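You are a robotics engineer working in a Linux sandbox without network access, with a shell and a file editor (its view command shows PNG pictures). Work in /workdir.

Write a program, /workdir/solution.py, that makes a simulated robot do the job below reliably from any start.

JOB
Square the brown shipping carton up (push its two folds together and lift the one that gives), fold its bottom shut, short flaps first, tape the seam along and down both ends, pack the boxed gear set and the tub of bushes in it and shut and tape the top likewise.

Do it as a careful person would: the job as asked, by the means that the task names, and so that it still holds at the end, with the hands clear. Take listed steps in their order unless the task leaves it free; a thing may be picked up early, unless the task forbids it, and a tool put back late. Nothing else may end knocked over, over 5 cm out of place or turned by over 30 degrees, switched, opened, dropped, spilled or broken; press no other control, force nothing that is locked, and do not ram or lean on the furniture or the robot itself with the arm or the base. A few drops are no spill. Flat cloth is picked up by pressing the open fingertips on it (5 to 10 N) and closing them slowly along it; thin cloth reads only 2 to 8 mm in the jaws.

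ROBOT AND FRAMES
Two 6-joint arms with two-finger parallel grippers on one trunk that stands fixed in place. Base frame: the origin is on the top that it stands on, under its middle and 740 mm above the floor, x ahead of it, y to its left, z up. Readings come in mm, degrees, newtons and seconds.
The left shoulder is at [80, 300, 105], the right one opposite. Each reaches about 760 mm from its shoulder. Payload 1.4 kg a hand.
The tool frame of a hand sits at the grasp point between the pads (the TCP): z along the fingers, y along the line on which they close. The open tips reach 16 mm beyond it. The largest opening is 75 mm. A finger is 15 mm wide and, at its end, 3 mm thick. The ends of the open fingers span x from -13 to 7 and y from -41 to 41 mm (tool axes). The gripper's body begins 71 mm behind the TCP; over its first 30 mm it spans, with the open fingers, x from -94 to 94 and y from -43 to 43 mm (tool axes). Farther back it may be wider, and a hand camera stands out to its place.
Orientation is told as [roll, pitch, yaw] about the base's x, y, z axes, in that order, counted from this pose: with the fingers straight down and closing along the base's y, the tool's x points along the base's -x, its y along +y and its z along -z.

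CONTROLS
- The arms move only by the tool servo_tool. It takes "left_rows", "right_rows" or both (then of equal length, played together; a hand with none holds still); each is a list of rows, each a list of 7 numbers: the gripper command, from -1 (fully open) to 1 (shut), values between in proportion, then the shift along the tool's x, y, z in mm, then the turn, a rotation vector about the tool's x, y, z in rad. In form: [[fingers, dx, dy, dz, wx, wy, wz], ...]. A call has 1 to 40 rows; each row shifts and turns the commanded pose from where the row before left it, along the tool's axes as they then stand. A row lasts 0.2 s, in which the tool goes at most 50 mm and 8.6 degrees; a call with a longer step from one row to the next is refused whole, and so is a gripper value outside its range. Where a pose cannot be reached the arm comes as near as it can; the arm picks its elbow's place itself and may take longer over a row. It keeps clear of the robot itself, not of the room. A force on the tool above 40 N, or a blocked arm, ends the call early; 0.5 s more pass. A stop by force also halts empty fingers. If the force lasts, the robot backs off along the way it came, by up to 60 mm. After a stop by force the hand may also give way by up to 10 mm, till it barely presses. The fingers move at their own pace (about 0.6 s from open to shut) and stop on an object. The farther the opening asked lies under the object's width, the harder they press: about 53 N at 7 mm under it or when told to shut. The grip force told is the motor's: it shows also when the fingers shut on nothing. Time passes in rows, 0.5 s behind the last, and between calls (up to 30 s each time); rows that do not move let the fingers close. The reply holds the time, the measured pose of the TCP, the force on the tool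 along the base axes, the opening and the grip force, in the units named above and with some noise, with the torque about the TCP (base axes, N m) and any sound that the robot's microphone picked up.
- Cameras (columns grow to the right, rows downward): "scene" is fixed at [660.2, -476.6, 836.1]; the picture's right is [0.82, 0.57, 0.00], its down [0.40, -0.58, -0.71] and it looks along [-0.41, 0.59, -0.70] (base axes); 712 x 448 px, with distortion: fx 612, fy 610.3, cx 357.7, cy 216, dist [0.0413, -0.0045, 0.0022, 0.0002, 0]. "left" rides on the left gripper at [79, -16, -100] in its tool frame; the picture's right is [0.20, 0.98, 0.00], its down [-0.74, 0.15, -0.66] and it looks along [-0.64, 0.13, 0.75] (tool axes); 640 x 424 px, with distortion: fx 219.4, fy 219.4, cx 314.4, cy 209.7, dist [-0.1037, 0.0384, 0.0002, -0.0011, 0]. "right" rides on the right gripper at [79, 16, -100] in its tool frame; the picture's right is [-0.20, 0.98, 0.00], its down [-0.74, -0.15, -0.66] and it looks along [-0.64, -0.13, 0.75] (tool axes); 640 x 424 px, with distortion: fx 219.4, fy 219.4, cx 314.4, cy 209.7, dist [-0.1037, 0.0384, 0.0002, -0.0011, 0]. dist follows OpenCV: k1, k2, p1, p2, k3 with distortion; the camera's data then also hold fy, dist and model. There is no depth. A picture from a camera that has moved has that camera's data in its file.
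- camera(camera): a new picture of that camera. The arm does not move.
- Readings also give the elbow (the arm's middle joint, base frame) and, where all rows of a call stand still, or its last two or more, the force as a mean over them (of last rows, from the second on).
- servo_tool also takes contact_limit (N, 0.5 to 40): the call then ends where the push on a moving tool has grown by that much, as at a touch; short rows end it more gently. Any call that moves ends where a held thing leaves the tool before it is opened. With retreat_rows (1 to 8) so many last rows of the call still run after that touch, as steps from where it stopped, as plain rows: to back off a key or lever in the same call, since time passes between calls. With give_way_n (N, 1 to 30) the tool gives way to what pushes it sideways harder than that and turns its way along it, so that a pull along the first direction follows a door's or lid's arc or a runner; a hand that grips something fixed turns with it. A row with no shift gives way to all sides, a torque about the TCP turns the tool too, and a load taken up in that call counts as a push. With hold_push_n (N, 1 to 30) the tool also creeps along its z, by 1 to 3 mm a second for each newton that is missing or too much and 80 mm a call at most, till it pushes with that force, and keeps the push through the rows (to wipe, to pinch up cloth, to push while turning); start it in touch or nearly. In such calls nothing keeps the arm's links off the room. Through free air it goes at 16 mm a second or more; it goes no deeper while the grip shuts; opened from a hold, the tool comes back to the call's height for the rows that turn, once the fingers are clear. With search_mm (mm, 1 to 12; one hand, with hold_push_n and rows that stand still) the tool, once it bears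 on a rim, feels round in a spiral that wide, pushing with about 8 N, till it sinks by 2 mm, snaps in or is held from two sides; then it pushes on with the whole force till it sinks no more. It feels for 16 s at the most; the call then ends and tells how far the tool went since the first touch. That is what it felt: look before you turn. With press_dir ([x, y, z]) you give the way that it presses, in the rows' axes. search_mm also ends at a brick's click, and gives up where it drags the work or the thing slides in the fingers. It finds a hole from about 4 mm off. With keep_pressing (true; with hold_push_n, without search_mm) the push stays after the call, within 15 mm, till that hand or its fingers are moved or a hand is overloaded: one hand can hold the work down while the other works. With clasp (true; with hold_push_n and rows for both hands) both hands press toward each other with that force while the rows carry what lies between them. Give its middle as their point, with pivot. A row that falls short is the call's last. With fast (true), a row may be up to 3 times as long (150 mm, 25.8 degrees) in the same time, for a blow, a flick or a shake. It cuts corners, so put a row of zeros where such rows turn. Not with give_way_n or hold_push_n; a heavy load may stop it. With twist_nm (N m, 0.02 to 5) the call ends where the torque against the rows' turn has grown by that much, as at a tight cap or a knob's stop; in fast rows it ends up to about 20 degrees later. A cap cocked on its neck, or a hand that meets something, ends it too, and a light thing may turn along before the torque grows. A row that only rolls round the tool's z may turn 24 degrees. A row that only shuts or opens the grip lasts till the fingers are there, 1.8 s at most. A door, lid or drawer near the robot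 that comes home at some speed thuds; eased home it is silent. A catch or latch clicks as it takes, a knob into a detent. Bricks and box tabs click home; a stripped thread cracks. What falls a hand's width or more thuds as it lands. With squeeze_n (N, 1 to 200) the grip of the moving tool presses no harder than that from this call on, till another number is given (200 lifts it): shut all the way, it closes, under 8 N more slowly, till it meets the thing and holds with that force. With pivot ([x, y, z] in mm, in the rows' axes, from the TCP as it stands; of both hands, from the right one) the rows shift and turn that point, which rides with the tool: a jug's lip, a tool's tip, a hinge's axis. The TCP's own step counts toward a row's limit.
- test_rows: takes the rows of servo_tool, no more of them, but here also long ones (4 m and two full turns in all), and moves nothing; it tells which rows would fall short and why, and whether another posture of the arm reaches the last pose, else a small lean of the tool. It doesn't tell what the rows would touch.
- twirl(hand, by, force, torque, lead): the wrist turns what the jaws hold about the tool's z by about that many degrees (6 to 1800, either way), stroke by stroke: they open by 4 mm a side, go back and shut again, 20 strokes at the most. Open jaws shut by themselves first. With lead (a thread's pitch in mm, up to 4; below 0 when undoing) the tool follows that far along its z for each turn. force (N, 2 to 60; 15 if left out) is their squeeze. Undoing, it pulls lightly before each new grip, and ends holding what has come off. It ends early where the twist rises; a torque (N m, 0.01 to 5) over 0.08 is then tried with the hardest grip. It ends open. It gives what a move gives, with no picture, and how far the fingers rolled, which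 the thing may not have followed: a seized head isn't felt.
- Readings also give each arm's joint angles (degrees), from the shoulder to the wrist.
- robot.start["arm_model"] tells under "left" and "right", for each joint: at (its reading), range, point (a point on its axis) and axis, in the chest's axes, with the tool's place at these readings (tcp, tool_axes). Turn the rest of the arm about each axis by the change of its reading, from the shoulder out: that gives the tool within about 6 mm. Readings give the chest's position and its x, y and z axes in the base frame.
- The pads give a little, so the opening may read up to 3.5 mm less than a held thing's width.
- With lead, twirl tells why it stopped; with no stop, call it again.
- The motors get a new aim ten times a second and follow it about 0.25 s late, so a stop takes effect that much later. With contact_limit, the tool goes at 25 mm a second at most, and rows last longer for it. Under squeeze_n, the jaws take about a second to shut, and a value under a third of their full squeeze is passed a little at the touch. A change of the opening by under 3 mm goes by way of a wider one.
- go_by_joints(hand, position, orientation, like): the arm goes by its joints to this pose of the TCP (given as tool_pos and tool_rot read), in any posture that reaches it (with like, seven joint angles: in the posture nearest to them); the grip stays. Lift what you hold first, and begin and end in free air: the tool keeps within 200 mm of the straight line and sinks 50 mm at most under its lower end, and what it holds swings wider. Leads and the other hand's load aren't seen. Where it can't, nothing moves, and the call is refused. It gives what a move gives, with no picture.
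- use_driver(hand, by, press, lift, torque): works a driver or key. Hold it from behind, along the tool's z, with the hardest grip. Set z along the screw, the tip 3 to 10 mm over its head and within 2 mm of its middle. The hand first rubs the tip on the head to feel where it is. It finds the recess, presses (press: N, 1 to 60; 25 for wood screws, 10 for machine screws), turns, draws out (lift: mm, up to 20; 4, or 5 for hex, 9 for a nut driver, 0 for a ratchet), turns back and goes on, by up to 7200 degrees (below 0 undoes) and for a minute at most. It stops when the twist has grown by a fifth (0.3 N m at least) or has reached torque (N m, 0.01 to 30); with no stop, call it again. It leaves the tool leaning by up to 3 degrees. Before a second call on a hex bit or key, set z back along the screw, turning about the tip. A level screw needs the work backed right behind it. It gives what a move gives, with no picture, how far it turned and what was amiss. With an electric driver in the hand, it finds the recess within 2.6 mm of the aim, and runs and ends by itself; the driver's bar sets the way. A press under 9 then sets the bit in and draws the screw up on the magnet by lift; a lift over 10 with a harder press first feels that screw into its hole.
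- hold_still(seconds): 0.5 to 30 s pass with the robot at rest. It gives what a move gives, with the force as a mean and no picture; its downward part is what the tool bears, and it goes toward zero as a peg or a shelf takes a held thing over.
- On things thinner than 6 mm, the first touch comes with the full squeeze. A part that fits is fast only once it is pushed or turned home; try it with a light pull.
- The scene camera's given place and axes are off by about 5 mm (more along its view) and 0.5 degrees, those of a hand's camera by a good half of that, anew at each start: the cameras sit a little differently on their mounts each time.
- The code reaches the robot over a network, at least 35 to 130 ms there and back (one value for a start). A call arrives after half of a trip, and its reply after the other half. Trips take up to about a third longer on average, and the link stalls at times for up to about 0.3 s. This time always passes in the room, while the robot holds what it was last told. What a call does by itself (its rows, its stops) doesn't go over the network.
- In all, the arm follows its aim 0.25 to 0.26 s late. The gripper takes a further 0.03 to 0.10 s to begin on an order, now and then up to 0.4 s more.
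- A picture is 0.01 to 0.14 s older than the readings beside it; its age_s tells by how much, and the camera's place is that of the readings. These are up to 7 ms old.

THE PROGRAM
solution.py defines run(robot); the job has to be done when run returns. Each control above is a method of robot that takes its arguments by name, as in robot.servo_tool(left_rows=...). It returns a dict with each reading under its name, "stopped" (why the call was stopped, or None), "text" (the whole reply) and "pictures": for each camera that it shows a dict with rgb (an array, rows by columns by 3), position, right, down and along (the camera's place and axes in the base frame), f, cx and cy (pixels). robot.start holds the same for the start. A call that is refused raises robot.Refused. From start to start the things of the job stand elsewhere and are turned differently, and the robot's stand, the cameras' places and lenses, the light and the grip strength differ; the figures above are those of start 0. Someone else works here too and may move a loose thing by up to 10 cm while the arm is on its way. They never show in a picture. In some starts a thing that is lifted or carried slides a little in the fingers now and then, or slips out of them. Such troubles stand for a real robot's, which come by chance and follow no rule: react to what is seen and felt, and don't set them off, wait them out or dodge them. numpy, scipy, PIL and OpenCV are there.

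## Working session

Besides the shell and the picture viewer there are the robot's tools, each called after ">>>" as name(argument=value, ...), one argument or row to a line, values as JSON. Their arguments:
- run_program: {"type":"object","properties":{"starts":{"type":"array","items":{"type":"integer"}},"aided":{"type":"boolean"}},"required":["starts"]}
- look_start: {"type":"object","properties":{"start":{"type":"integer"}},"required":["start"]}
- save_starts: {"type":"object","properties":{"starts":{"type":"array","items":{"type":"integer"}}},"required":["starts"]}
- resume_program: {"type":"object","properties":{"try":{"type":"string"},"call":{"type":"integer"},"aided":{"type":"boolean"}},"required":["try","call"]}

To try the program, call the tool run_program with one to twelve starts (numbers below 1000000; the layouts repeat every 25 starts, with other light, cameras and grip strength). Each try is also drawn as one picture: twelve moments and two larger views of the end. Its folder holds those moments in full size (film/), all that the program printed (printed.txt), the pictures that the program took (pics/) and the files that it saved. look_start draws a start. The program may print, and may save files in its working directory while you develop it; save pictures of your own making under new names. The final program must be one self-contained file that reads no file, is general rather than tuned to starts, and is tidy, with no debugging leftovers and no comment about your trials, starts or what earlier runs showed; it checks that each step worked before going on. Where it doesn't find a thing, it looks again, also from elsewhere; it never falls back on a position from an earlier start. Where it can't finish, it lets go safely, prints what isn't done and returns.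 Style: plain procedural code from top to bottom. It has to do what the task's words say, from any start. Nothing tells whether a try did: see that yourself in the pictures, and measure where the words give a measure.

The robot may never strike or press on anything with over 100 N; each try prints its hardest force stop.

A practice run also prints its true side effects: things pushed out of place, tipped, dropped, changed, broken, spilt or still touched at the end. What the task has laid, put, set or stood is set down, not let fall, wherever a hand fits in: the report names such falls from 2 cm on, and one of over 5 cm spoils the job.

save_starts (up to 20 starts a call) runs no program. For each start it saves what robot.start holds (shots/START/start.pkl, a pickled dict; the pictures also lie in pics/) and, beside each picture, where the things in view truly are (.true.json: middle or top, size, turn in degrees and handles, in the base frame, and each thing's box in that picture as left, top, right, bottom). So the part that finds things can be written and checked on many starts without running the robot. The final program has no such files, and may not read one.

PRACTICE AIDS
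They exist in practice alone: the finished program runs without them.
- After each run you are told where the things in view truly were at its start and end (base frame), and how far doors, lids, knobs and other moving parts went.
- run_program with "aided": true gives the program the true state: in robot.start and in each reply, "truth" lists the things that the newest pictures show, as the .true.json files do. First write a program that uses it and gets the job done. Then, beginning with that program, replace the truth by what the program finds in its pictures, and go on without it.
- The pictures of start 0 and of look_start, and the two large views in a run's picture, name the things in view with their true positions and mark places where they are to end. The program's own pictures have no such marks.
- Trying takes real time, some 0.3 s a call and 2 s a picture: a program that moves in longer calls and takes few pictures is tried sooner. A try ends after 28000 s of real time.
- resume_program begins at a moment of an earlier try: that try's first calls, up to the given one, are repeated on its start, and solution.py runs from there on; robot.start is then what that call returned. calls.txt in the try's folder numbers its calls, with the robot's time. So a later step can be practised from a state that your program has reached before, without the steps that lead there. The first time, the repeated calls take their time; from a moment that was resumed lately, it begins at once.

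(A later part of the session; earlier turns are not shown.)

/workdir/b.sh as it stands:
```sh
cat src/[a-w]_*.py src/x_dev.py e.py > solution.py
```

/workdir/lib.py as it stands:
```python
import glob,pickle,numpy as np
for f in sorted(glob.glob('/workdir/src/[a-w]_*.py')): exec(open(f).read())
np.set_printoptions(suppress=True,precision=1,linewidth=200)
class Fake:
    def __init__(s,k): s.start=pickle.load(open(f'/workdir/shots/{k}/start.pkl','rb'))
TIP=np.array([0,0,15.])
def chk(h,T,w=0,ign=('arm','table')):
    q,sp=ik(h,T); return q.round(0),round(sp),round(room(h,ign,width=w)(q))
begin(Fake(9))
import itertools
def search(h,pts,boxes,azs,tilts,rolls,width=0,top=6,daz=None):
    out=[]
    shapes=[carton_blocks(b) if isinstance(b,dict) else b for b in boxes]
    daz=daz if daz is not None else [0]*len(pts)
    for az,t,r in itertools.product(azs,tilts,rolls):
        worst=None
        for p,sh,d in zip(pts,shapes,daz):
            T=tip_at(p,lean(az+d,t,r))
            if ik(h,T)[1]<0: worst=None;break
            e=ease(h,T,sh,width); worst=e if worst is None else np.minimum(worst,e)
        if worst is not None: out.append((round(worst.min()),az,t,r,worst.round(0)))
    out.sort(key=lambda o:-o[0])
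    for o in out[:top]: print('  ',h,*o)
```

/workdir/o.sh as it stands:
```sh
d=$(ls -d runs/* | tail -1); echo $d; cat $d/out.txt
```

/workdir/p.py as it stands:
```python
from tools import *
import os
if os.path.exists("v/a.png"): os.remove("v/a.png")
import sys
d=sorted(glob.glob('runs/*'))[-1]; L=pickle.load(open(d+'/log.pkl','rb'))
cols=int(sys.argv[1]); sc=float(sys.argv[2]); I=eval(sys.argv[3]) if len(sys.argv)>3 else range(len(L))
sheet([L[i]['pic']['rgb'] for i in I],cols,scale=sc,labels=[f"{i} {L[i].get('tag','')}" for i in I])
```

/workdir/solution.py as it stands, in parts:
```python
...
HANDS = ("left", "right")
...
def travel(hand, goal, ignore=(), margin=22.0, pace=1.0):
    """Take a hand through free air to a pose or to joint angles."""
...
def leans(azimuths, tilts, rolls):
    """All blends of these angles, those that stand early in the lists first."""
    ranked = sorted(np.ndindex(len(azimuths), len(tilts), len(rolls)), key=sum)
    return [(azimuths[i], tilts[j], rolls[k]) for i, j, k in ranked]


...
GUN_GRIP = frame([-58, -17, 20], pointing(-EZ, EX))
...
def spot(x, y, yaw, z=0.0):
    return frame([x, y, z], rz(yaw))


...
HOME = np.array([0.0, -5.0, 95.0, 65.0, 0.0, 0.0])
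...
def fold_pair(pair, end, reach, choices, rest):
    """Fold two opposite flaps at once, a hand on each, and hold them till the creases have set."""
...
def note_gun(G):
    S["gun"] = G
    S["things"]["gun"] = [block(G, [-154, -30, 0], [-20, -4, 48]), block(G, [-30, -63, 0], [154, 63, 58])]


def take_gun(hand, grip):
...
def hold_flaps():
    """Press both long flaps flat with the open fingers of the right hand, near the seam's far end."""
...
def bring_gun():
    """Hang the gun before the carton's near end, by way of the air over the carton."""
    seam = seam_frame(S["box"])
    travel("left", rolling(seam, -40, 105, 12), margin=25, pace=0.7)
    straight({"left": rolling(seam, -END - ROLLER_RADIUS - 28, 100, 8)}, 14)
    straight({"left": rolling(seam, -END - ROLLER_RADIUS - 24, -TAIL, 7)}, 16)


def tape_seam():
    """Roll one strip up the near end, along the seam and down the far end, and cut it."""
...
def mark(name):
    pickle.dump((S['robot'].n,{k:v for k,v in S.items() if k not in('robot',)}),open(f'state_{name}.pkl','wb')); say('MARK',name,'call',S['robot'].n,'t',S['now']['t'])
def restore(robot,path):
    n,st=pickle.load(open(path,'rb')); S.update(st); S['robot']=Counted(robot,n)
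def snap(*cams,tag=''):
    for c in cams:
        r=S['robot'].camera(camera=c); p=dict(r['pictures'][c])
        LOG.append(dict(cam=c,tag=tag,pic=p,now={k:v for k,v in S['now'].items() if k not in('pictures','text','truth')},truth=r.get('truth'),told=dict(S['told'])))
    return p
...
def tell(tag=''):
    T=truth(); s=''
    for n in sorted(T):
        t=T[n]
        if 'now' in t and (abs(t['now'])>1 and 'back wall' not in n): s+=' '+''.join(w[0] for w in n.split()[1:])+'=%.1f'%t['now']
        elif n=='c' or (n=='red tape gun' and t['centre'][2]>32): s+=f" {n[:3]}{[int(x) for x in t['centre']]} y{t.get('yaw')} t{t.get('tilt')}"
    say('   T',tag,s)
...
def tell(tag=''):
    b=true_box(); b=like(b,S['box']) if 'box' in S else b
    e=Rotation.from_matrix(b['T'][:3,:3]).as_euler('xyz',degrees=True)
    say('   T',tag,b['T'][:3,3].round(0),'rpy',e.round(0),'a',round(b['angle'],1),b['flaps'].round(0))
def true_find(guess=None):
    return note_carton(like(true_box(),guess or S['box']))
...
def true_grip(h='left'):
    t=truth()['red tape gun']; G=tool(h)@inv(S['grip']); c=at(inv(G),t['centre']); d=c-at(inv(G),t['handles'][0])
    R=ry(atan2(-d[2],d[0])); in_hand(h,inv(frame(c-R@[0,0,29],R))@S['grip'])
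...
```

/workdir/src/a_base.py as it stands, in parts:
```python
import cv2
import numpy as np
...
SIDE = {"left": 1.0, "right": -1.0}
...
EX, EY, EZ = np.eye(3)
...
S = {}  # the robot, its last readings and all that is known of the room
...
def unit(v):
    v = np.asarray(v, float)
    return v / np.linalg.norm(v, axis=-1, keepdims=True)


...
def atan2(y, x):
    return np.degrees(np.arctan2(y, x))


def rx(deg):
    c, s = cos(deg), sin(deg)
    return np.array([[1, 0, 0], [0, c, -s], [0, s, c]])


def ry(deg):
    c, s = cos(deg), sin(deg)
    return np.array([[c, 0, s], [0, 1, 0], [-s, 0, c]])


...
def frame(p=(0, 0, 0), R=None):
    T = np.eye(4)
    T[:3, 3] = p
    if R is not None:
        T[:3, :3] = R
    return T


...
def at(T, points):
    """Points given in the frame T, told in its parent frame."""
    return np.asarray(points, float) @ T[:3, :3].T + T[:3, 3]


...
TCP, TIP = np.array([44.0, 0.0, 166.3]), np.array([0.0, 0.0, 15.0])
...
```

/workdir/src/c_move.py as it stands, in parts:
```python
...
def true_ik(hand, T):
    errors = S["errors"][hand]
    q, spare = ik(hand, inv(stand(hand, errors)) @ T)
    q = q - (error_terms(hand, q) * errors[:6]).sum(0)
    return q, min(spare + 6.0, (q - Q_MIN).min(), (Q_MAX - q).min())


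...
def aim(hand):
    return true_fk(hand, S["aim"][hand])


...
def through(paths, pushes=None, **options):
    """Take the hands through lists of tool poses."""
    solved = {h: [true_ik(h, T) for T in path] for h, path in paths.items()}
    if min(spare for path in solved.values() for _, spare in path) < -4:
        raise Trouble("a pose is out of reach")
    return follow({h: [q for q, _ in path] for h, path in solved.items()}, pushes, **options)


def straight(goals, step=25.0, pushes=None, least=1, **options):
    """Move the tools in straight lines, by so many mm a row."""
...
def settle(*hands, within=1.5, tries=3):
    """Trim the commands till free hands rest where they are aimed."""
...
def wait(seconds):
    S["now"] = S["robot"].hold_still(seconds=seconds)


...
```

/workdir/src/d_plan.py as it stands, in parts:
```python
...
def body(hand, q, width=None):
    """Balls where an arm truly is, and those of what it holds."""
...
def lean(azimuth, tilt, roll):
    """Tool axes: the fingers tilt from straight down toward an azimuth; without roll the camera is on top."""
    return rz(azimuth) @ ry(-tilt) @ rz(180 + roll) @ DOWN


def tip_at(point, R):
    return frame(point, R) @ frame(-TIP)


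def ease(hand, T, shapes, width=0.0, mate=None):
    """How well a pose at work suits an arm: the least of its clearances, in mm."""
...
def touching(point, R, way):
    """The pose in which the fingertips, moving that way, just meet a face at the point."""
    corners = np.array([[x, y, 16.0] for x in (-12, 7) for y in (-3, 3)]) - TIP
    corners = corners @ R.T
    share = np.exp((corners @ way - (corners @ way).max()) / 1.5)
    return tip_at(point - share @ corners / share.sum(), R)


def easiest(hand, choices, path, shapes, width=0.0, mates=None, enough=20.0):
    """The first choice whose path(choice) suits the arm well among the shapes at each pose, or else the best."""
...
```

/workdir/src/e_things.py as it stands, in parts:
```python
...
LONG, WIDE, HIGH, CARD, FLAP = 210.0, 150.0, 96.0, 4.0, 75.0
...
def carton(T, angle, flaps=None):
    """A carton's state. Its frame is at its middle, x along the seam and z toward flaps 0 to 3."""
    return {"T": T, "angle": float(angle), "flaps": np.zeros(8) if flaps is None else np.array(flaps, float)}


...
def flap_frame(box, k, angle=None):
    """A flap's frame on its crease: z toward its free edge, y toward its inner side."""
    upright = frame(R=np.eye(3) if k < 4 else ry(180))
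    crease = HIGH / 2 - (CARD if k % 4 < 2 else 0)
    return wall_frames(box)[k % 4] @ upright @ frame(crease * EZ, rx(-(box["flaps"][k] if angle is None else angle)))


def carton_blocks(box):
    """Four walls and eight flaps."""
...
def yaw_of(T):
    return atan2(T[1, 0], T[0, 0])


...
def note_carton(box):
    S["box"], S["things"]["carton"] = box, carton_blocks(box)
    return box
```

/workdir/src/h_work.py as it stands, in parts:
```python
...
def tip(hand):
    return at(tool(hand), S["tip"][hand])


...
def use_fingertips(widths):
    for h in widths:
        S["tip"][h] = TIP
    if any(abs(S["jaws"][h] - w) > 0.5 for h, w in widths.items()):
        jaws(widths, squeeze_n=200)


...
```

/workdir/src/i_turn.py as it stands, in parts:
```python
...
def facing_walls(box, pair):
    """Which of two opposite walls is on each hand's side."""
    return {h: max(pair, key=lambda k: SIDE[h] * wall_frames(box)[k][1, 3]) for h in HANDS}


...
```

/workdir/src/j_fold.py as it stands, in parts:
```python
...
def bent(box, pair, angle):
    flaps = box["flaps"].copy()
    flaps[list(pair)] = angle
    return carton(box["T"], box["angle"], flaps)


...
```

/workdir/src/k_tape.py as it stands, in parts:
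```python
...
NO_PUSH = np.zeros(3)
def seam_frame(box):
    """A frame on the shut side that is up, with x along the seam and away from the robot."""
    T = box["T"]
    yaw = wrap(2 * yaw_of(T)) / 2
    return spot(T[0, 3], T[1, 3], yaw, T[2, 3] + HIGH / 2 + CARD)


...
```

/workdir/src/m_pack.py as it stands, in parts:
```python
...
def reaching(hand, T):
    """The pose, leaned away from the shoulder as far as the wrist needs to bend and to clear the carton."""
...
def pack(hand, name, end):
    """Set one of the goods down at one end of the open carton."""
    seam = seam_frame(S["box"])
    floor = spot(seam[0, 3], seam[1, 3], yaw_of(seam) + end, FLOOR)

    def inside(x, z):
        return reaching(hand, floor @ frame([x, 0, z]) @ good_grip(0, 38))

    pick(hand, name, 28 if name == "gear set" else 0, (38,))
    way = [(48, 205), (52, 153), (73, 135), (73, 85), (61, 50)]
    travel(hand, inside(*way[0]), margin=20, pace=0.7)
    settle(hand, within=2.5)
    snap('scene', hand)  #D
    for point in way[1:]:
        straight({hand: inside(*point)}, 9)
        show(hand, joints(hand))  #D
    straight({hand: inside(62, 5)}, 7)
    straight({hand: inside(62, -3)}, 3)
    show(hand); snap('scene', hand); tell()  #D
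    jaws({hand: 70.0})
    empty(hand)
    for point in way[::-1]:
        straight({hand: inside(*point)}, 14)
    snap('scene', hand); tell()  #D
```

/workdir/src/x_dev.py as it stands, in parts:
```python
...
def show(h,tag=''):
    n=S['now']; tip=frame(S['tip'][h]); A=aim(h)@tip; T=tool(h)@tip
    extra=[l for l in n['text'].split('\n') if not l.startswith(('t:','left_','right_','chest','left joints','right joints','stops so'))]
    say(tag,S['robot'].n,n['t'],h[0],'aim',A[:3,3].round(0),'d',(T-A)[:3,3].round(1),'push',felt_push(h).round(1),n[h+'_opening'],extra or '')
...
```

```bash
cd /workdir && sed -i 's/\[(48, 205), (52, 153), (73, 135), (73, 85), (61, 50)\]/[(48, 205), (52, 153), (62, 135), (62, 85), (54, 50)]/; s/inside(62,/inside(54,/' src/m_pack.py && grep -n "take_gun\|fold_pair" runs/04[56]_start9/solution.py 2>/dev/null | tail -n 6; ls runs/046_start9; cat > e.py <<'E'
def trial(robot):
    restore(robot,'/workdir/runs/054_start9/state_packed.pkl')
    def look():
        snap('scene'); true_find(); tell()
    look()
    fold_pair((4,5),132,52,leans((0,15,-15,30,45,-30),(60,52),(180,135,-135,90,60,30)),85); 
    for h in HANDS: travel(h,HOME,margin=14)
    look(); mark('short')
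    fold_pair((6,7),92,55,leans((0,15,30,45,60,-15),(60,52,68),(60,90,30,180,135)),50)
    for h in HANDS: travel(h,HOME,margin=14)
    look(); mark('long')
    note_gun(spot(184,542,-170)); take_gun('left',GUN_GRIP); bring_gun(); hold_flaps(); look(); true_grip(); mark('gun')
    tape_seam()
    travel('right',HOME,margin=14)
    snap('scene'); mark('taped')
E
sh b.sh
```

```text
runs/045_start9/solution.py:992:def take_gun(hand, grip):
runs/045_start9/solution.py:1211:    fold_pair((2,3),92,48,leans((0,15,30,45,60,-15),(60,52,68),(60,90,30,180,135)),50); snap('scene'); tell(); true_find()
runs/045_start9/solution.py:1215:    take_gun('left',GUN_GRIP@frame(R=ry(-4)))
runs/046_start9/solution.py:927:def fold_pair(pair, end, reach, choices, rest):
runs/046_start9/solution.py:992:def take_gun(hand, grip):
runs/046_start9/solution.py:1215:    take_gun('left',GUN_GRIP@frame(R=ry(-4)))
calls.txt
film
film.png
log.pkl
out.txt
pics
printed.txt
solution.py
state_gun.pkl
```

>>> resume_program(
  try="054_start9",
  call=287,
  aided=true,
)

```text
start 9: the program ran to its end; ended at 660 s after 17 calls; force stops 1, the hardest at 40 N; side effects: order box back top is still touched; order box front top is still touched; picture: runs/056_start9/film.png
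truly, at the start (base frame, mm): brown shipping carton middle [215.0, 140.0, 2.0], turned 90.0 degrees; boxed gear set middle [346.0, -104.0, 18.0], turned 88.0 degrees; brown shipping carton inside top [257.0, 140.0, 79.0], turned 90.0 degrees; tub of bushes middle [132.0, -51.0, 19.0], turned 80.0 degrees; brown shipping carton back bottom flap middle [301.0, 290.0, 11.0], turned to 0.0 degrees (shut 90.0, open 0.0); blue plug middle [325.0, -444.0, 7.0], turned -90.0 degrees; brown shipping carton back wall middle [215.0, 290.0, 11.0], turned to 178.0 degrees (shut 90.0, open 0.0); brown shipping carton front bottom flap middle [301.0, 140.0, 2.0], turned to 0.0 degrees (shut 90.0, open 0.0); brown shipping carton left bottom flap middle [297.0, 110.0, 8.0], turned to 0.0 degrees (shut 90.0, open 0.0); blue plug middle [325.0, -496.0, 7.0], turned -90.0 degrees; brown shipping carton left wall middle [215.0, 110.0, 8.0], turned to 2.0 degrees (shut 90.0, open 0.0); brown shipping carton back top flap middle [129.0, 290.0, 11.0], turned to 0.0 degrees (shut 90.0, open 0.0); blue motor lead middle [201.0, -470.0, 3.0]; brown shipping carton front top flap middle [129.0, 140.0, 2.0], turned to 0.0 degrees (shut 90.0, open 0.0); brown shipping carton left top flap middle [133.0, 110.0, 8.0], turned to 0.0 degrees (shut 90.0, open 0.0); red tape gun middle [186.0, 541.0, 29.0], turned -170.0 degrees
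truly, at the end (base frame, mm): brown shipping carton middle [215.0, 155.0, 50.0], turned 49.0 degrees; tub of bushes middle [243.0, 44.0, 26.0], turned -95.0 degrees; brown shipping carton front top flap middle [219.0, 151.0, 136.0], turned to 9.0 degrees (shut 90.0, open 0.0); brown shipping carton back top flap middle [331.0, 57.0, 136.0], turned to 1.8 degrees (shut 90.0, open 0.0); brown shipping carton back wall middle [332.0, 56.0, 50.0], turned to 90.8 degrees (shut 90.0, open 0.0); brown shipping carton right top flap middle [320.0, 159.0, 107.0], turned to 69.8 degrees (shut 90.0, open 0.0); brown shipping carton left top flap middle [227.0, 53.0, 102.0], turned to 77.8 degrees (shut 90.0, open 0.0); brown shipping carton back bottom flap middle [303.0, 81.0, 2.0], turned to 90.0 degrees (shut 90.0, open 0.0); brown shipping carton front bottom flap middle [244.0, 130.0, 2.0], turned to 90.0 degrees (shut 90.0, open 0.0); brown shipping carton left wall middle [203.0, 25.0, 50.0], turned to 89.2 degrees (shut 90.0, open 0.0); brown shipping carton left bottom flap middle [228.0, 54.0, 5.0], turned to 89.7 degrees (shut 90.0, open 0.0); carton leaflet middle [-164.0, 215.0, 133.0], turned 90.0 degrees; red tape gun middle [184.0, 542.0, 29.0], turned -170.0 degrees
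truly, parts that move: brown shipping carton back bottom flap turns from 90 (shut) to 0 (open) degrees: 0 at the start, 0 to 90.2 on the way, 90 at the end; brown shipping carton back wall turns from 90 (shut) to 0 (open) degrees: 178 at the start, 90.1 to 178 on the way, 90.8 at the end; brown shipping carton front bottom flap turns from 90 (shut) to 0 (open) degrees: 0 at the start, 0 to 90.2 on the way, 90 at the end; brown shipping carton left bottom flap turns from 90 (shut) to 0 (open) degrees: 0 at the start, 0 to 89.9 on the way, 89.7 at the end; brown shipping carton left wall turns from 90 (shut) to 0 (open) degrees: 2 at the start, 2 to 89.9 on the way, 89.2 at the end; brown shipping carton back top flap turns from 90 (shut) to 0 (open) degrees: 0 at the start, -0.2 to 1.8 on the way, 1.8 at the end; brown shipping carton front top flap turns from 90 (shut) to 0 (open) degrees: 0 at the start, -1.7 to 9 on the way, 9 at the end; brown shipping carton left top flap turns from 90 (shut) to 0 (open) degrees: 0 at the start, 0 to 129 on the way, 77.8 at the end
The robot stopped short: stopped in row 18 (left hand): the force on the tool passed its limit at 40 N (the readings are from after the stop); the commanded pose is now the measured one
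```

```bash
cd /workdir && sh o.sh | cut -c1-200; python3 p.py 3 0.6
```

```text
runs/056_start9
   T  [248. 106.  51.] rpy [-180.   -0.   41.] a 89.9 [90. 90. 90. 90. -0. -0.  1.  0.]
easiest left 4 [45 52 60]
easiest right 27 [-15  52 180]
   T  [248. 106.  50.] rpy [-180.   -0.   41.] a 89.9 [ 90.  90.  90.  90. 129. 116.   1.   0.]
 294 627.8 l aim [287. 142.  67.] d [ 5.  -1.5  8.6] push [ 1.9  0.8 -6.9] 0.1 
 294 627.8 r aim [204.  68.  67.] d [-2.2 -3.8 -2. ] push [-1.9 -1.9 -2.8] 0.0 
   T  [248. 106.  50.] rpy [-180.   -0.   41.] a 89.9 [ 90.  90.  90.  90. 129. 116.   1.   0.]
   T  [248. 107.  50.] rpy [-180.   -0.   41.] a 89.9 [90. 90. 90. 90. 78. 70. -2.  0.]
MARK short call 299 t 640.0
easiest left 22 [ 30  52 180]
easiest right 29 [ 30  68 135]
  ! 304 ['stopped in row 18 (left hand): the force on the tool passed its limit at 40 N (the readings are from after the stop); the commanded pose is now the measured one']
eback (most recent call last):
  File "solution.py", line 1258, in run
    try: trial(robot)
  File "solution.py", line 1320, in trial
    fold_pair((6,7),92,55,leans((0,15,30,45,60,-15),(60,52,68),(60,90,30,180,135)),50)
  File "solution.py", line 953, in fold_pair
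    through(paths, pushes)
  File "solution.py", line 1293, in through
    if not m or n<=m+2: return _through(paths,pushes,**o)
  File "solution.py", line 397, in through
    return follow({h: [q for q, _ in path] for h, path in solved.items()}, pushes, **options)
  File "solution.py", line 389, in follow
    return send(told, **options)
  File "solution.py", line 1264, in send
    if not ok and not S.get('lenient'): raise Trouble('stopped '+S['now']['text'].split('\n')[-1])
<run_path>.Trouble: stopped stopped in row 18 (left hand): the force on the tool passed its limit at 40 N (the readings are from after the stop); the 


real 92
```

View /workdir/v/a.png

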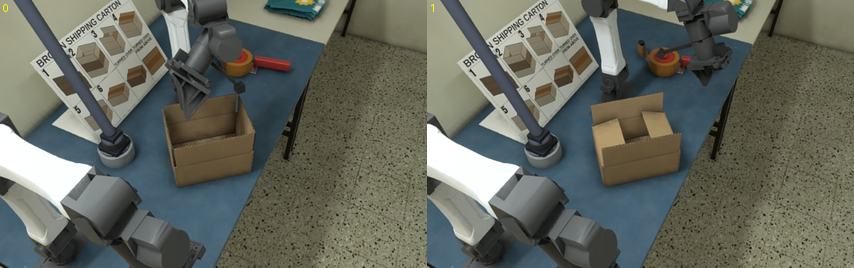

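```bash
cd /workdir && cat > t9.py <<'E'
from lib import *
def say(*a): print(*a)
for cx,cy,yaw in ((250,90,40),(240,105,40),(250,90,50),(225,110,50)):
  box=carton(spot(cx,cy,yaw,52)@frame(R=rx(180)),90,[90]*4+[0]*4)
  angles=[0,40,90,130]; shapes=[carton_blocks(bent(box,(4,5),a)) for a in angles]; h='left'; out=[]
  for sk,sk2,t,t2,r in itertools.product((0,15,30,45),(-10,0,10,20),(60,52,44),(34,26),(180,160,-160,135,-135)):
    w=[]
    for a,sh in zip(angles,shapes):
        F=flap_frame(box,5,a); R=lean(yaw+180+np.interp(a,[0,130],[sk,sk2]),np.interp(a,[20,130],[t,t2]),-r)
        w.append(ease(h,touching(at(F,[0,-4,52]),R,F[:3,1]),sh))
    w=np.min(w,0); out.append((w.min().round(),sk,sk2,t,t2,r,w.round()))
  out.sort(key=lambda o:-o[0]); print(cx,cy,yaw); [print('  ',*o) for o in out[:4]]
E
python3 t9.py
```

```text
250 90 40
   17.0 45 20 44 34 180 [ 17. 216. 106. 152.  19.]
   17.0 45 20 44 26 180 [ 17. 212. 109. 152.  19.]
   16.0 45 20 44 34 160 [ 16. 215. 105. 140.  18.]
   15.0 45 20 52 34 180 [ 15. 216. 106. 155.  19.]
240 105 40
   12.0 45 20 44 34 180 [ 12. 219. 106. 152.  19.]
   12.0 45 20 44 34 160 [ 12. 217. 105. 140.  18.]
   12.0 45 20 44 26 180 [ 12. 217. 109. 152.  19.]
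   12.0 45 20 44 26 160 [ 12. 214. 107. 139.  13.]
250 90 50
   19.0 45 0 52 26 180 [ 20. 212. 109. 152.  19.]
   19.0 45 0 44 26 180 [ 21. 212. 109. 152.  19.]
   19.0 45 10 60 34 180 [ 25. 217. 106. 148.  19.]
   19.0 45 10 60 26 180 [ 26. 215. 109. 148.  19.]
225 110 50
   19.0 45 10 44 34 180 [ 19. 217. 106. 137.  19.]
   19.0 45 10 44 26 180 [ 19. 204. 109. 137.  19.]
   19.0 45 20 52 34 180 [ 20. 218. 106. 127.  19.]
   19.0 45 20 52 26 180 [ 20. 205. 109. 128.  19.]
```

```bash
cd /workdir && cat > src/j_fold.py <<'E'


# ---------------------------------------------------------------- folding flaps

def bent(box, pair, angle):
    flaps = box["flaps"].copy()
    flaps[list(pair)] = angle
    return carton(box["T"], box["angle"], flaps)


def plan_folds(pair, end, reach, choices, fade):
    """For each hand, a function that gives its pose and its push at an angle of its flap."""
    box = S["box"]
    angles = np.linspace(0, end, 4)
    shapes = [carton_blocks(bent(box, pair, a)) for a in angles]

    def pressing(hand, k, choice, angle, off=0.0):
        skew, tilt, roll = choice
        F, inward = flap_frame(box, k, angle), flap_frame(box, k, 0)[:3, 1]
        azimuth = atan2(inward[1], inward[0]) + SIDE[hand] * skew * (1 - fade * angle / end)
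        R = lean(azimuth, max(tilt - 0.22 * max(angle - 20, 0), 28), -SIDE[hand] * roll)
        push = np.interp(angle, [0, 45, 90], [0, 200 / reach, 260 / reach]) * F[:3, 1]
        return touching(at(F, [0, -CARD - off, reach]), R, F[:3, 1]), push

    plans, mates = {}, None
    for h, wall in facing_walls(box, [k % 4 for k in pair]).items():
        k = wall + pair[0] // 4 * 4
        best = easiest(h, choices, lambda c: [pressing(h, k, c, a)[0] for a in angles], shapes, mates=mates, enough=24)
        plans[h] = partial(pressing, h, k, best)
        mates = [body(h, true_ik(h, plans[h](a)[0])[0], 0.0)[0] for a in angles]
    return plans


def meet_flaps(plans):
    use_fingertips({h: 0.0 for h in plans})
    for h, plan in plans.items():
        travel(h, plan(0, 20)[0], margin=14)
    settle(*plans, within=3.0)
    straight({h: plan(0)[0] for h, plan in plans.items()}, 8)


def bend_flaps(plans, start, end):
    """Push the flaps from one angle to another; False if one of them does not give."""
    angles = np.linspace(start, end, int((end - start) / 5) + 1)[1:]
    through({h: [plan(a)[0] for a in angles] for h, plan in plans.items()},
            {h: [plan(a)[1] for a in angles] for h, plan in plans.items()})
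    lags = [(at(aim(h), TIP) - tip(h)) @ unit(plan(end)[1]) for h, plan in plans.items()]
    say('bend', end, np.round(lags)); tell()  #D
    return sum(lags) < 10 + 4 * len(lags)


def leave_flaps(plans, start, rest):
    angles = np.linspace(start, rest, int((start - rest) / 10) + 2)
    through({h: [plan(a)[0] for a in angles] + [plan(rest, off)[0] for off in (12, 25)] for h, plan in plans.items()},
            {h: [f * S["push"][h][:3] for f in np.r_[np.linspace(1, 0, len(angles)), 0, 0]] for h in plans})


def fold_short(pair, end):
    """Fold both short flaps in, far past level and long enough for the creases to set."""
    plans = plan_folds(pair, end, 52, leans((0, 15, -15, 30, 45, -30), (60, 52, 45), (180, 150, -150)), 0.65)
    meet_flaps(plans)
    bend_flaps(plans, 0, end)
    wait(15)
    tell()  #D
    leave_flaps(plans, end, 72)
    note_carton(bent(S["box"], pair, end - 48))


def fold_long(pair, hold):
    """Fold both long flaps over the short ones; with hold, the left hand keeps those down at first."""
    box = S["box"]
    plans = plan_folds(pair, 92, 54, leans((0, 15, 30, 45, 60, -15), (60, 52, 68), (60, 90, 30, 180, 135)), 0.0)
    left, right = ({h: plans[h]} for h in HANDS)
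    if hold:
        seam = seam_frame(box)
        R = lean(yaw_of(seam) - 90, 20, 180)
        use_fingertips({"left": 75.0})
        travel("left", reaching("left", tip_at(at(seam, [0, 20, 90]), R)), margin=12)
        straight({"left": tip_at(at(seam, [0, 18, 32]), R)}, 10)
        settle("left")
        straight({"left": tip_at(at(seam, [0, 18, -9]), R)}, 5, {"left": -2 * EZ})
        tell()  #D
        meet_flaps(right)
        done = bend_flaps(right, 0, 40)
        straight({"left": reaching("left", tip_at(at(seam, [0, 30, 95]), R))}, 12, {"left": NO_PUSH})
        meet_flaps(left)
        done = bend_flaps(left, 0, 40) and done
    else:
        meet_flaps(plans)
        done = bend_flaps(plans, 0, 40)
    if not done:
        leave_flaps(plans, 30, 0)
        return False
    bend_flaps(plans, 40, 92)
    wait(15)
    tell()  #D
    leave_flaps(plans, 92, 40)
    note_carton(bent(bent(box, pair, 48), [k - 2 for k in pair], 90))
    return True
E
sed -i 's/^import cv2/from functools import partial\n\nimport cv2/' src/a_base.py
cat > e.py <<'E'
def trial(robot):
    restore(robot,'/workdir/runs/054_start9/state_packed.pkl')
    def look():
        snap('scene'); true_find(); tell()
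    look()
    fold_short((4,5),130)
    for h in HANDS: travel(h,HOME,margin=14)
    look(); mark('short')
    say(fold_long((6,7),True))
    for h in HANDS: travel(h,HOME,margin=14)
    look(); mark('long')
    note_gun(spot(184,542,-170)); take_gun('left',GUN_GRIP@frame(R=ry(-4))); bring_gun(); hold_flaps(); look(); true_grip(); mark('gun')
    tape_seam()
    travel('right',HOME,margin=14)
    snap('scene'); mark('taped')
E
sh b.sh
```

```text
(no output)
```

>>> resume_program(
  try="054_start9",
  call=287,
  aided=true,
)

```text
start 9: the program ran to its end; ended at 731 s after 54 calls; force stops 0; side effects: order box back top is still touched; order box right top is still touched; order gun is still touched; order box left top is still touched; order box front top is still touched; picture: runs/057_start9/film.png
truly, at the start (base frame, mm): brown shipping carton middle [215.0, 140.0, 2.0], turned 90.0 degrees; boxed gear set middle [346.0, -104.0, 18.0], turned 88.0 degrees; brown shipping carton inside top [257.0, 140.0, 79.0], turned 90.0 degrees; tub of bushes middle [132.0, -51.0, 19.0], turned 80.0 degrees; brown shipping carton back bottom flap middle [301.0, 290.0, 11.0], turned to 0.0 degrees (shut 90.0, open 0.0); blue plug middle [325.0, -444.0, 7.0], turned -90.0 degrees; brown shipping carton back wall middle [215.0, 290.0, 11.0], turned to 178.0 degrees (shut 90.0, open 0.0); brown shipping carton front bottom flap middle [301.0, 140.0, 2.0], turned to 0.0 degrees (shut 90.0, open 0.0); brown shipping carton left bottom flap middle [297.0, 110.0, 8.0], turned to 0.0 degrees (shut 90.0, open 0.0); blue plug middle [325.0, -496.0, 7.0], turned -90.0 degrees; brown shipping carton left wall middle [215.0, 110.0, 8.0], turned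 to 2.0 degrees (shut 90.0, open 0.0); brown shipping carton back top flap middle [129.0, 290.0, 11.0], turned to 0.0 degrees (shut 90.0, open 0.0); blue motor lead middle [201.0, -470.0, 3.0]; brown shipping carton front top flap middle [129.0, 140.0, 2.0], turned to 0.0 degrees (shut 90.0, open 0.0); brown shipping carton left top flap middle [133.0, 110.0, 8.0], turned to 0.0 degrees (shut 90.0, open 0.0); red tape gun middle [186.0, 541.0, 29.0], turned -170.0 degrees
truly, at the end (base frame, mm): brown shipping carton middle [163.0, 200.0, 50.0], turned 52.0 degrees; tub of bushes middle [200.0, 89.0, 26.0], turned -91.0 degrees; brown shipping carton right top flap middle [271.0, 214.0, 70.0], turned to 128.6 degrees (shut 90.0, open 0.0); brown shipping carton back bottom flap middle [254.0, 129.0, 2.0], turned to 89.9 degrees (shut 90.0, open 0.0); brown shipping carton front bottom flap middle [193.0, 177.0, 2.0], turned to 89.9 degrees (shut 90.0, open 0.0); brown shipping carton back wall middle [285.0, 106.0, 50.0], turned to 90.0 degrees (shut 90.0, open 0.0); brown shipping carton right bottom flap middle [266.0, 207.0, 6.0], turned to 89.7 degrees (shut 90.0, open 0.0); red tape gun middle [117.0, 31.0, 207.0], turned -144.0 degrees; brown shipping carton right wall middle [289.0, 238.0, 50.0], turned to 90.0 degrees (shut 90.0, open 0.0); brown shipping carton left top flap middle [182.0, 98.0, 101.0], turned to 79.7 degrees (shut 90.0, open 0.0); brown shipping carton back top flap middle [286.0, 105.0, 136.0], turned to -2.4 degrees (shut 90.0, open 0.0); brown shipping carton left bottom flap middle [182.0, 98.0, 6.0], turned to 89.7 degrees (shut 90.0, open 0.0); brown shipping carton front top flap middle [161.0, 201.0, 136.0], turned to -3.7 degrees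 (shut 90.0, open 0.0); brown shipping carton left wall middle [159.0, 68.0, 50.0], turned to 90.0 degrees (shut 90.0, open 0.0); carton leaflet middle [-164.0, 215.0, 133.0], turned 90.0 degrees
truly, parts that move: brown shipping carton back bottom flap turns from 90 (shut) to 0 (open) degrees: 0 at the start, 0 to 90.1 on the way, 89.9 at the end; brown shipping carton back wall turns from 90 (shut) to 0 (open) degrees: 178 at the start, 90 to 178 on the way, 90 at the end; brown shipping carton front bottom flap turns from 90 (shut) to 0 (open) degrees: 0 at the start, 0 to 90.2 on the way, 89.9 at the end; brown shipping carton left bottom flap turns from 90 (shut) to 0 (open) degrees: 0 at the start, 0 to 89.8 on the way, 89.7 at the end; brown shipping carton left wall turns from 90 (shut) to 0 (open) degrees: 2 at the start, 2 to 90 on the way, 90 at the end; brown shipping carton back top flap turns from 90 (shut) to 0 (open) degrees: 0 at the start, -3.8 to 7.1 on the way, -2.4 at the end; brown shipping carton front top flap turns from 90 (shut) to 0 (open) degrees: 0 at the start, -3.8 to 14.2 on the way, -3.7 at the end; brown shipping carton left top flap turns from 90 (shut) to 0 (open) degrees: 0 at the start, 0 to 129 on the way, 79.7 at the end
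The robot stopped short: ['left hand out of reach, approached as far as the arm can: row 3 (row 3: the arm would meet the other arm; short by 3.0 mm and 0.0 degrees)']
```

```bash
cd /workdir && sh o.sh | cut -c1-200; python3 p.py 3 0.6
```

```text
runs/057_start9
   T  [248. 106.  51.] rpy [-180.   -0.   41.] a 89.9 [90. 90. 90. 90. -0. -0.  1.  0.]
easiest left 6 [ 45  45 180]
easiest right 26 [-15  52 180]
bend 130 [-5. -7.]
   T  [248. 106.  50.] rpy [-180.    0.   41.] a 89.9 [ 90.  90.  90.  90. 129. 130.   1.   0.]
   T  [249. 106.  50.] rpy [-180.   -0.   41.] a 89.9 [ 90.  90.  90.  90. 129. 131.   1.   0.]
   T  [249. 106.  50.] rpy [-180.    0.   41.] a 89.9 [90. 90. 90. 90. 78. 79.  1.  0.]
MARK short call 298 t 634.8
easiest left 21 [ 30  52 180]
easiest right 25 [15 60 60]
   T  [248. 106.  50.] rpy [-180.    0.   41.] a 89.9 [90. 90. 90. 90. 95. 96.  1.  0.]
bend 40 [1.]
   T  [229. 127.  50.] rpy [180.   0.  41.] a 89.9 [90. 90. 90. 90. 97. 98.  1.  7.]
bend 40 [-8.]
   T  [223. 134.  50.] rpy [-180.    0.   39.] a 90.0 [90. 90. 90. 90. 78. 79.  1.  1.]
bend 92 [-35. -30.]
   T  [211. 144.  51.] rpy [180.  -0.  38.] a 90.0 [90. 90. 90. 90. 87. 79.  4.  1.]
   T  [211. 145.  51.] rpy [180.   0.  38.] a 90.0 [90. 90. 90. 90. 88. 79.  4.  1.]
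True
ANCHOR left [ 0.8  1.8  3.7  5.  -6.8  0.7]
   T  [203. 155.  50.] rpy [-180.    0.   40.] a 90.0 [90. 90. 90. 90. 78. 79. -2.  1.]
MARK long call 322 t 691.9
easiest right 70 [35 48]
   T  [212. 141.  51.] rpy [-180.   -0.   49.] a 90.0 [ 90.  90.  90.  90.  78. 126.  -1.  -4.]
MARK gun call 336 t 724.5
   G centre [-1. -0. 28.] handle [-95. -19.  28.] torques [ -6.  89.  12. -24.   2.  12.]
   T  [212. 141.  51.] rpy [-180.   -0.   49.] a 90.0 [ 90.  90.  90.  90.  78. 126.  -1.  -4.]
roll -121.0 -46.0 5 [-119.    0.  -43.] [-0.1  0.5  0.1] 
roll -121.0 -46.0 5 [-100.    6.  -51.] [4.7 2.3 0.7] 
  ! 341 ['left hand out of reach, approached as far as the arm can: row 3 (row 3: the arm would meet the other arm; short by 3.0 mm and 0.0 degrees)']
 "solution.py", line 1132, in tape_seam
    roll(near - r, -3, 5, PRESS * ahead, 5)
  File "solution.py", line 1122, in roll
    straight(goals, step, pushes, least)
  File "solution.py", line 407, in straight
    return through({h: [between(start[h], T, (i + 1) / n) for i in range(n)] for h, T in goals.items()},
                   pushes, **options)
  File "solution.py", line 1350, in through
    if not m or n<=m+2: return _through(paths,pushes,**o)
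  File "solution.py", line 399, in through
    return follow({h: [q for q, _ in path] for h, path in solved.items()}, pushes, **options)
  File "solution.py", line 391, in follow
    return send(told, **options)
  File "solution.py", line 1321, in send
    if not ok and not S.get('lenient'): raise Trouble('stopped '+S['now']['text'].split('\n')[-1])
<run_path>.Trouble: stopped chest axes: [[1.0, 0.0, 0.0], [0.0, 1.0, 0.0], [0.0, 0.0, 1.0]]


real 222
```

View /workdir/v/a.png

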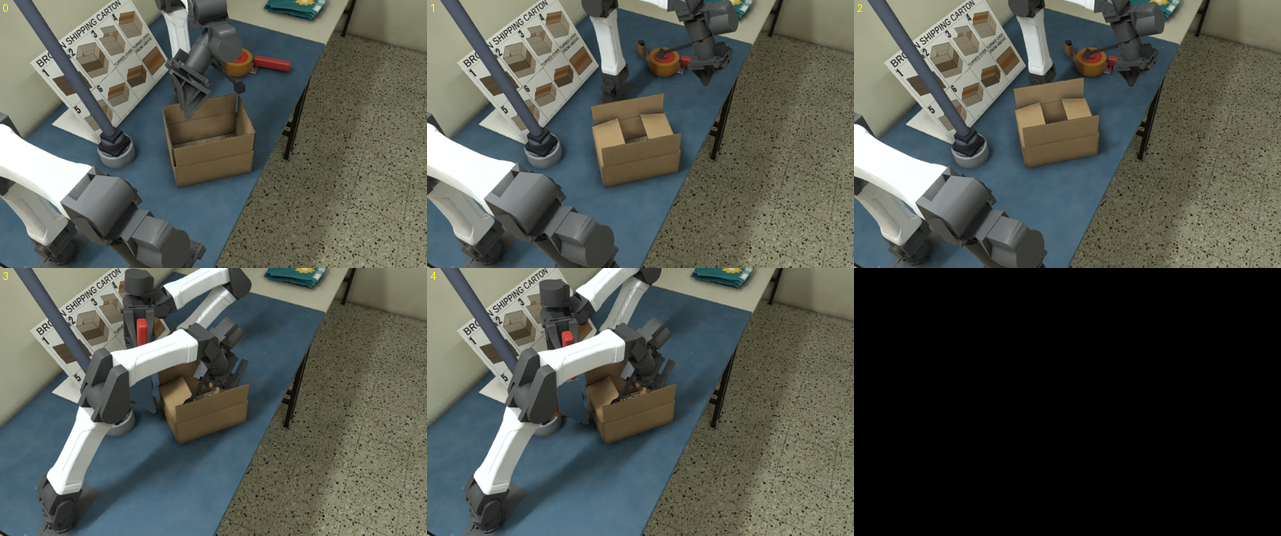

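```bash
cd /workdir && python3 - <<'E'
s=open('src/j_fold.py').read()
s=s.replace('''        meet_flaps(right)
        done = bend_flaps(right, 0, 40)
''','''        drag_flap(facing_walls(box, (2, 3))["right"] + 4, plans["right"])
''').replace("done = bend_flaps(left, 0, 40) and done","done = bend_flaps(left, 0, 45)").replace("left, right = ({h: plans[h]} for h in HANDS)",'left = {"left": plans["left"]}')
s=s.replace("bend_flaps(plans, 0, 40)","bend_flaps(plans, 0, 45)").replace("bend_flaps(plans, 40, 92)","bend_flaps(plans, 45, 92)")
s=s.replace('def fold_long(','''def drag_flap(k, plan):
    """Fold a flap halfway with the right hand alone, bearing on its edge so that the carton does not slide."""
    box = S["box"]
    inward = flap_frame(box, k, 0)[:3, 1]
    angles = np.arange(0, 46, 3.0)

    def bearing(choice, angle, up=0.0):
        R = lean(atan2(inward[1], inward[0]) - choice[0], choice[1] - 0.3 * angle, 180)
        return frame(at(flap_frame(box, k, angle), [0, -CARD, FLAP]) + up * EZ, R) @ frame([-7, 0, 6])

    shapes = [carton_blocks(bent(box, [k], a)) for a in (0, 45)]
    choice = easiest("right", [(s, t) for t in (82, 75) for s in (15, 30, 0)],
                     lambda c: [bearing(c, a) for a in (0, 45)], shapes, enough=10)
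    use_fingertips({"right": 0.0})
    travel("right", bearing(choice, 0, 20), margin=12)
    settle("right", within=2.5)
    straight({"right": bearing(choice, 0, -1)}, 5)
    straight({"right": bearing(choice, 2, -1)}, 5, {"right": 0.8 * inward - 3 * EZ}, least=3)
    tell(); show('right')  #D
    through({"right": [bearing(choice, a, -1) for a in angles[1:]]})
    tell(); show('right'); snap('scene')  #D
    straight({"right": plan(48)[0]}, 5, {"right": inward - 3.5 * EZ})
    tell(); show('right'); snap('scene')  #D


def fold_long(''')
s=s.replace("return sum(lags) < 10 + 4 * len(lags)","return abs(sum(lags)) < 10 + 4 * len(lags)")
open('src/j_fold.py','w').write(s)
E
cat > e.py <<'E'
def trial(robot):
    restore(robot,'/workdir/runs/057_start9/state_short.pkl')
    def look():
        snap('scene'); true_find(); tell()
    look()
    say(fold_long((6,7),True))
    for h in HANDS: travel(h,HOME,margin=14)
    look(); mark('long')
    assert S['box']['flaps'][6:].min()>35
    note_gun(spot(184,542,-170)); take_gun('left',GUN_GRIP@frame(R=ry(-4))); bring_gun(); hold_flaps(); look(); true_grip(); mark('gun')
    tape_seam()
    travel('right',HOME,margin=14)
    snap('scene'); mark('taped')
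E
sh b.sh
```

```text
(no output)
```

>>> resume_program(
  try="057_start9",
  call=298,
  aided=true,
)

```text
start 9: the program ran to its end; ended at 706 s after 27 calls; force stops 0; side effects: none; picture: runs/058_start9/film.png
truly, at the start (base frame, mm): brown shipping carton middle [215.0, 140.0, 2.0], turned 90.0 degrees; boxed gear set middle [346.0, -104.0, 18.0], turned 88.0 degrees; brown shipping carton inside top [257.0, 140.0, 79.0], turned 90.0 degrees; tub of bushes middle [132.0, -51.0, 19.0], turned 80.0 degrees; brown shipping carton back bottom flap middle [301.0, 290.0, 11.0], turned to 0.0 degrees (shut 90.0, open 0.0); blue plug middle [325.0, -444.0, 7.0], turned -90.0 degrees; brown shipping carton back wall middle [215.0, 290.0, 11.0], turned to 178.0 degrees (shut 90.0, open 0.0); brown shipping carton front bottom flap middle [301.0, 140.0, 2.0], turned to 0.0 degrees (shut 90.0, open 0.0); brown shipping carton left bottom flap middle [297.0, 110.0, 8.0], turned to 0.0 degrees (shut 90.0, open 0.0); blue plug middle [325.0, -496.0, 7.0], turned -90.0 degrees; brown shipping carton left wall middle [215.0, 110.0, 8.0], turned to 2.0 degrees (shut 90.0, open 0.0); brown shipping carton back top flap middle [129.0, 290.0, 11.0], turned to 0.0 degrees (shut 90.0, open 0.0); blue motor lead middle [201.0, -470.0, 3.0]; brown shipping carton front top flap middle [129.0, 140.0, 2.0], turned to 0.0 degrees (shut 90.0, open 0.0); brown shipping carton left top flap middle [133.0, 110.0, 8.0], turned to 0.0 degrees (shut 90.0, open 0.0); red tape gun middle [186.0, 541.0, 29.0], turned -170.0 degrees
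truly, at the end (base frame, mm): brown shipping carton middle [369.0, -146.0, 50.0], turned -6.0 degrees; boxed gear set middle [386.0, -223.0, 25.0], turned -8.0 degrees; brown shipping carton inside top [361.0, -223.0, 8.0], turned -6.0 degrees; tub of bushes middle [291.0, -236.0, 26.0], turned -151.0 degrees; brown shipping carton back top flap middle [354.0, -288.0, 135.0], turned to 16.6 degrees (shut 90.0, open 0.0); brown shipping carton right top flap middle [430.0, -230.0, 101.0], turned to 80.3 degrees (shut 90.0, open 0.0); brown shipping carton back wall middle [353.0, -299.0, 50.0], turned to 90.1 degrees (shut 90.0, open 0.0); brown shipping carton left top flap middle [292.0, -215.0, 101.0], turned to 80.3 degrees (shut 90.0, open 0.0); brown shipping carton front top flap middle [369.0, -152.0, 136.0], turned to 8.1 degrees (shut 90.0, open 0.0); brown shipping carton right wall middle [467.0, -235.0, 50.0], turned to 89.9 degrees (shut 90.0, open 0.0); brown shipping carton back bottom flap middle [357.0, -261.0, 2.0], turned to 90.0 degrees (shut 90.0, open 0.0); brown shipping carton left wall middle [255.0, -211.0, 50.0], turned to 89.9 degrees (shut 90.0, open 0.0); brown shipping carton right bottom flap middle [429.0, -230.0, 5.0], turned to 89.7 degrees (shut 90.0, open 0.0); brown shipping carton left bottom flap middle [293.0, -215.0, 5.0], turned to 89.7 degrees (shut 90.0, open 0.0); brown shipping carton front bottom flap middle [365.0, -184.0, 2.0], turned to 90.0 degrees (shut 90.0, open 0.0); blue plug middle [325.0, -444.0, 7.0], turned -90.0 degrees
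truly, parts that move: brown shipping carton back bottom flap turns from 90 (shut) to 0 (open) degrees: 0 at the start, 0 to 90.1 on the way, 90 at the end; brown shipping carton back wall turns from 90 (shut) to 0 (open) degrees: 178 at the start, 90 to 178 on the way, 90.1 at the end; brown shipping carton front bottom flap turns from 90 (shut) to 0 (open) degrees: 0 at the start, 0 to 90.2 on the way, 90 at the end; brown shipping carton left bottom flap turns from 90 (shut) to 0 (open) degrees: 0 at the start, 0 to 89.8 on the way, 89.7 at the end; brown shipping carton left wall turns from 90 (shut) to 0 (open) degrees: 2 at the start, 2 to 89.9 on the way, 89.9 at the end; brown shipping carton back top flap turns from 90 (shut) to 0 (open) degrees: 0 at the start, -7.3 to 28.5 on the way, 16.6 at the end; brown shipping carton front top flap turns from 90 (shut) to 0 (open) degrees: 0 at the start, 0 to 19.5 on the way, 8.1 at the end; brown shipping carton left top flap turns from 90 (shut) to 0 (open) degrees: 0 at the start, 0 to 129 on the way, 80.3 at the end
```

```bash
cd /workdir && sh o.sh | cut -c1-200; python3 p.py 3 0.6
```

```text
runs/058_start9
   T  [249. 106.  50.] rpy [-180.    0.   41.] a 89.9 [90. 90. 90. 90. 78. 79.  1.  0.]
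easiest left 21 [ 30  52 180]
easiest right 25 [15 60 60]
   T  [249. 106.  50.] rpy [-180.   -0.   41.] a 89.9 [90. 90. 90. 90. 96. 96.  1.  0.]
easiest right 16 [15 82]
   T  [249. 106.  50.] rpy [-180.   -0.   41.] a 89.9 [90. 90. 90. 90. 96. 97.  1.  2.]
 309 653.0 r aim [289.  68. 176.] d [-0.4 -1.5 -0.7] push [-0.6  1.2 -3.6] 0.0 
   T  [249. 106.  50.] rpy [-180.    0.   41.] a 89.9 [90. 90. 90. 90. 98. 99.  1.  2.]
 310 656.6 r aim [255. 107. 152.] d [15.1 -4.9  4.9] push [-2.9  6.5 -6.4] 0.0 
  ! 312 ['the left forearm leant on something, up to 8 N']
   T  [250. 102.  51.] rpy [-180.   -0.   39.] a 89.9 [90. 90. 90. 90. 95. 99.  1. -7.]
 313 667.7 r aim [274.  78. 139.] d [11.6 19.3 28.2] push [-2.6 -5.5 -5.2] 0.0 
bend 45 [10.]
   T  [256.  93.  63.] rpy [-169.    0.   38.] a 89.9 [90. 90. 90. 90. 78. 79. 13.  7.]
bend 92 [ 1. 49.]
   T  [265.  78.  50.] rpy [-180.    0.   34.] a 90.0 [90. 90. 90. 90. 78. 79. 15. 14.]
   T  [266.  78.  50.] rpy [180.   0.  34.] a 89.9 [90. 90. 90. 90. 84. 84. 20. 28.]
True
   T  [ 361. -223.   50.] rpy [-180.    0.   -6.] a 89.9 [90. 90. 90. 90. 80. 80.  8. 17.]
MARK long call 325 t 706.3
Traceback (most recent call last):
  File "solution.py", line 1339, in run
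    try: trial(robot)
  File "solution.py", line 1401, in trial
    assert S['box']['flaps'][6:].min()>35
AssertionError


real 109
```

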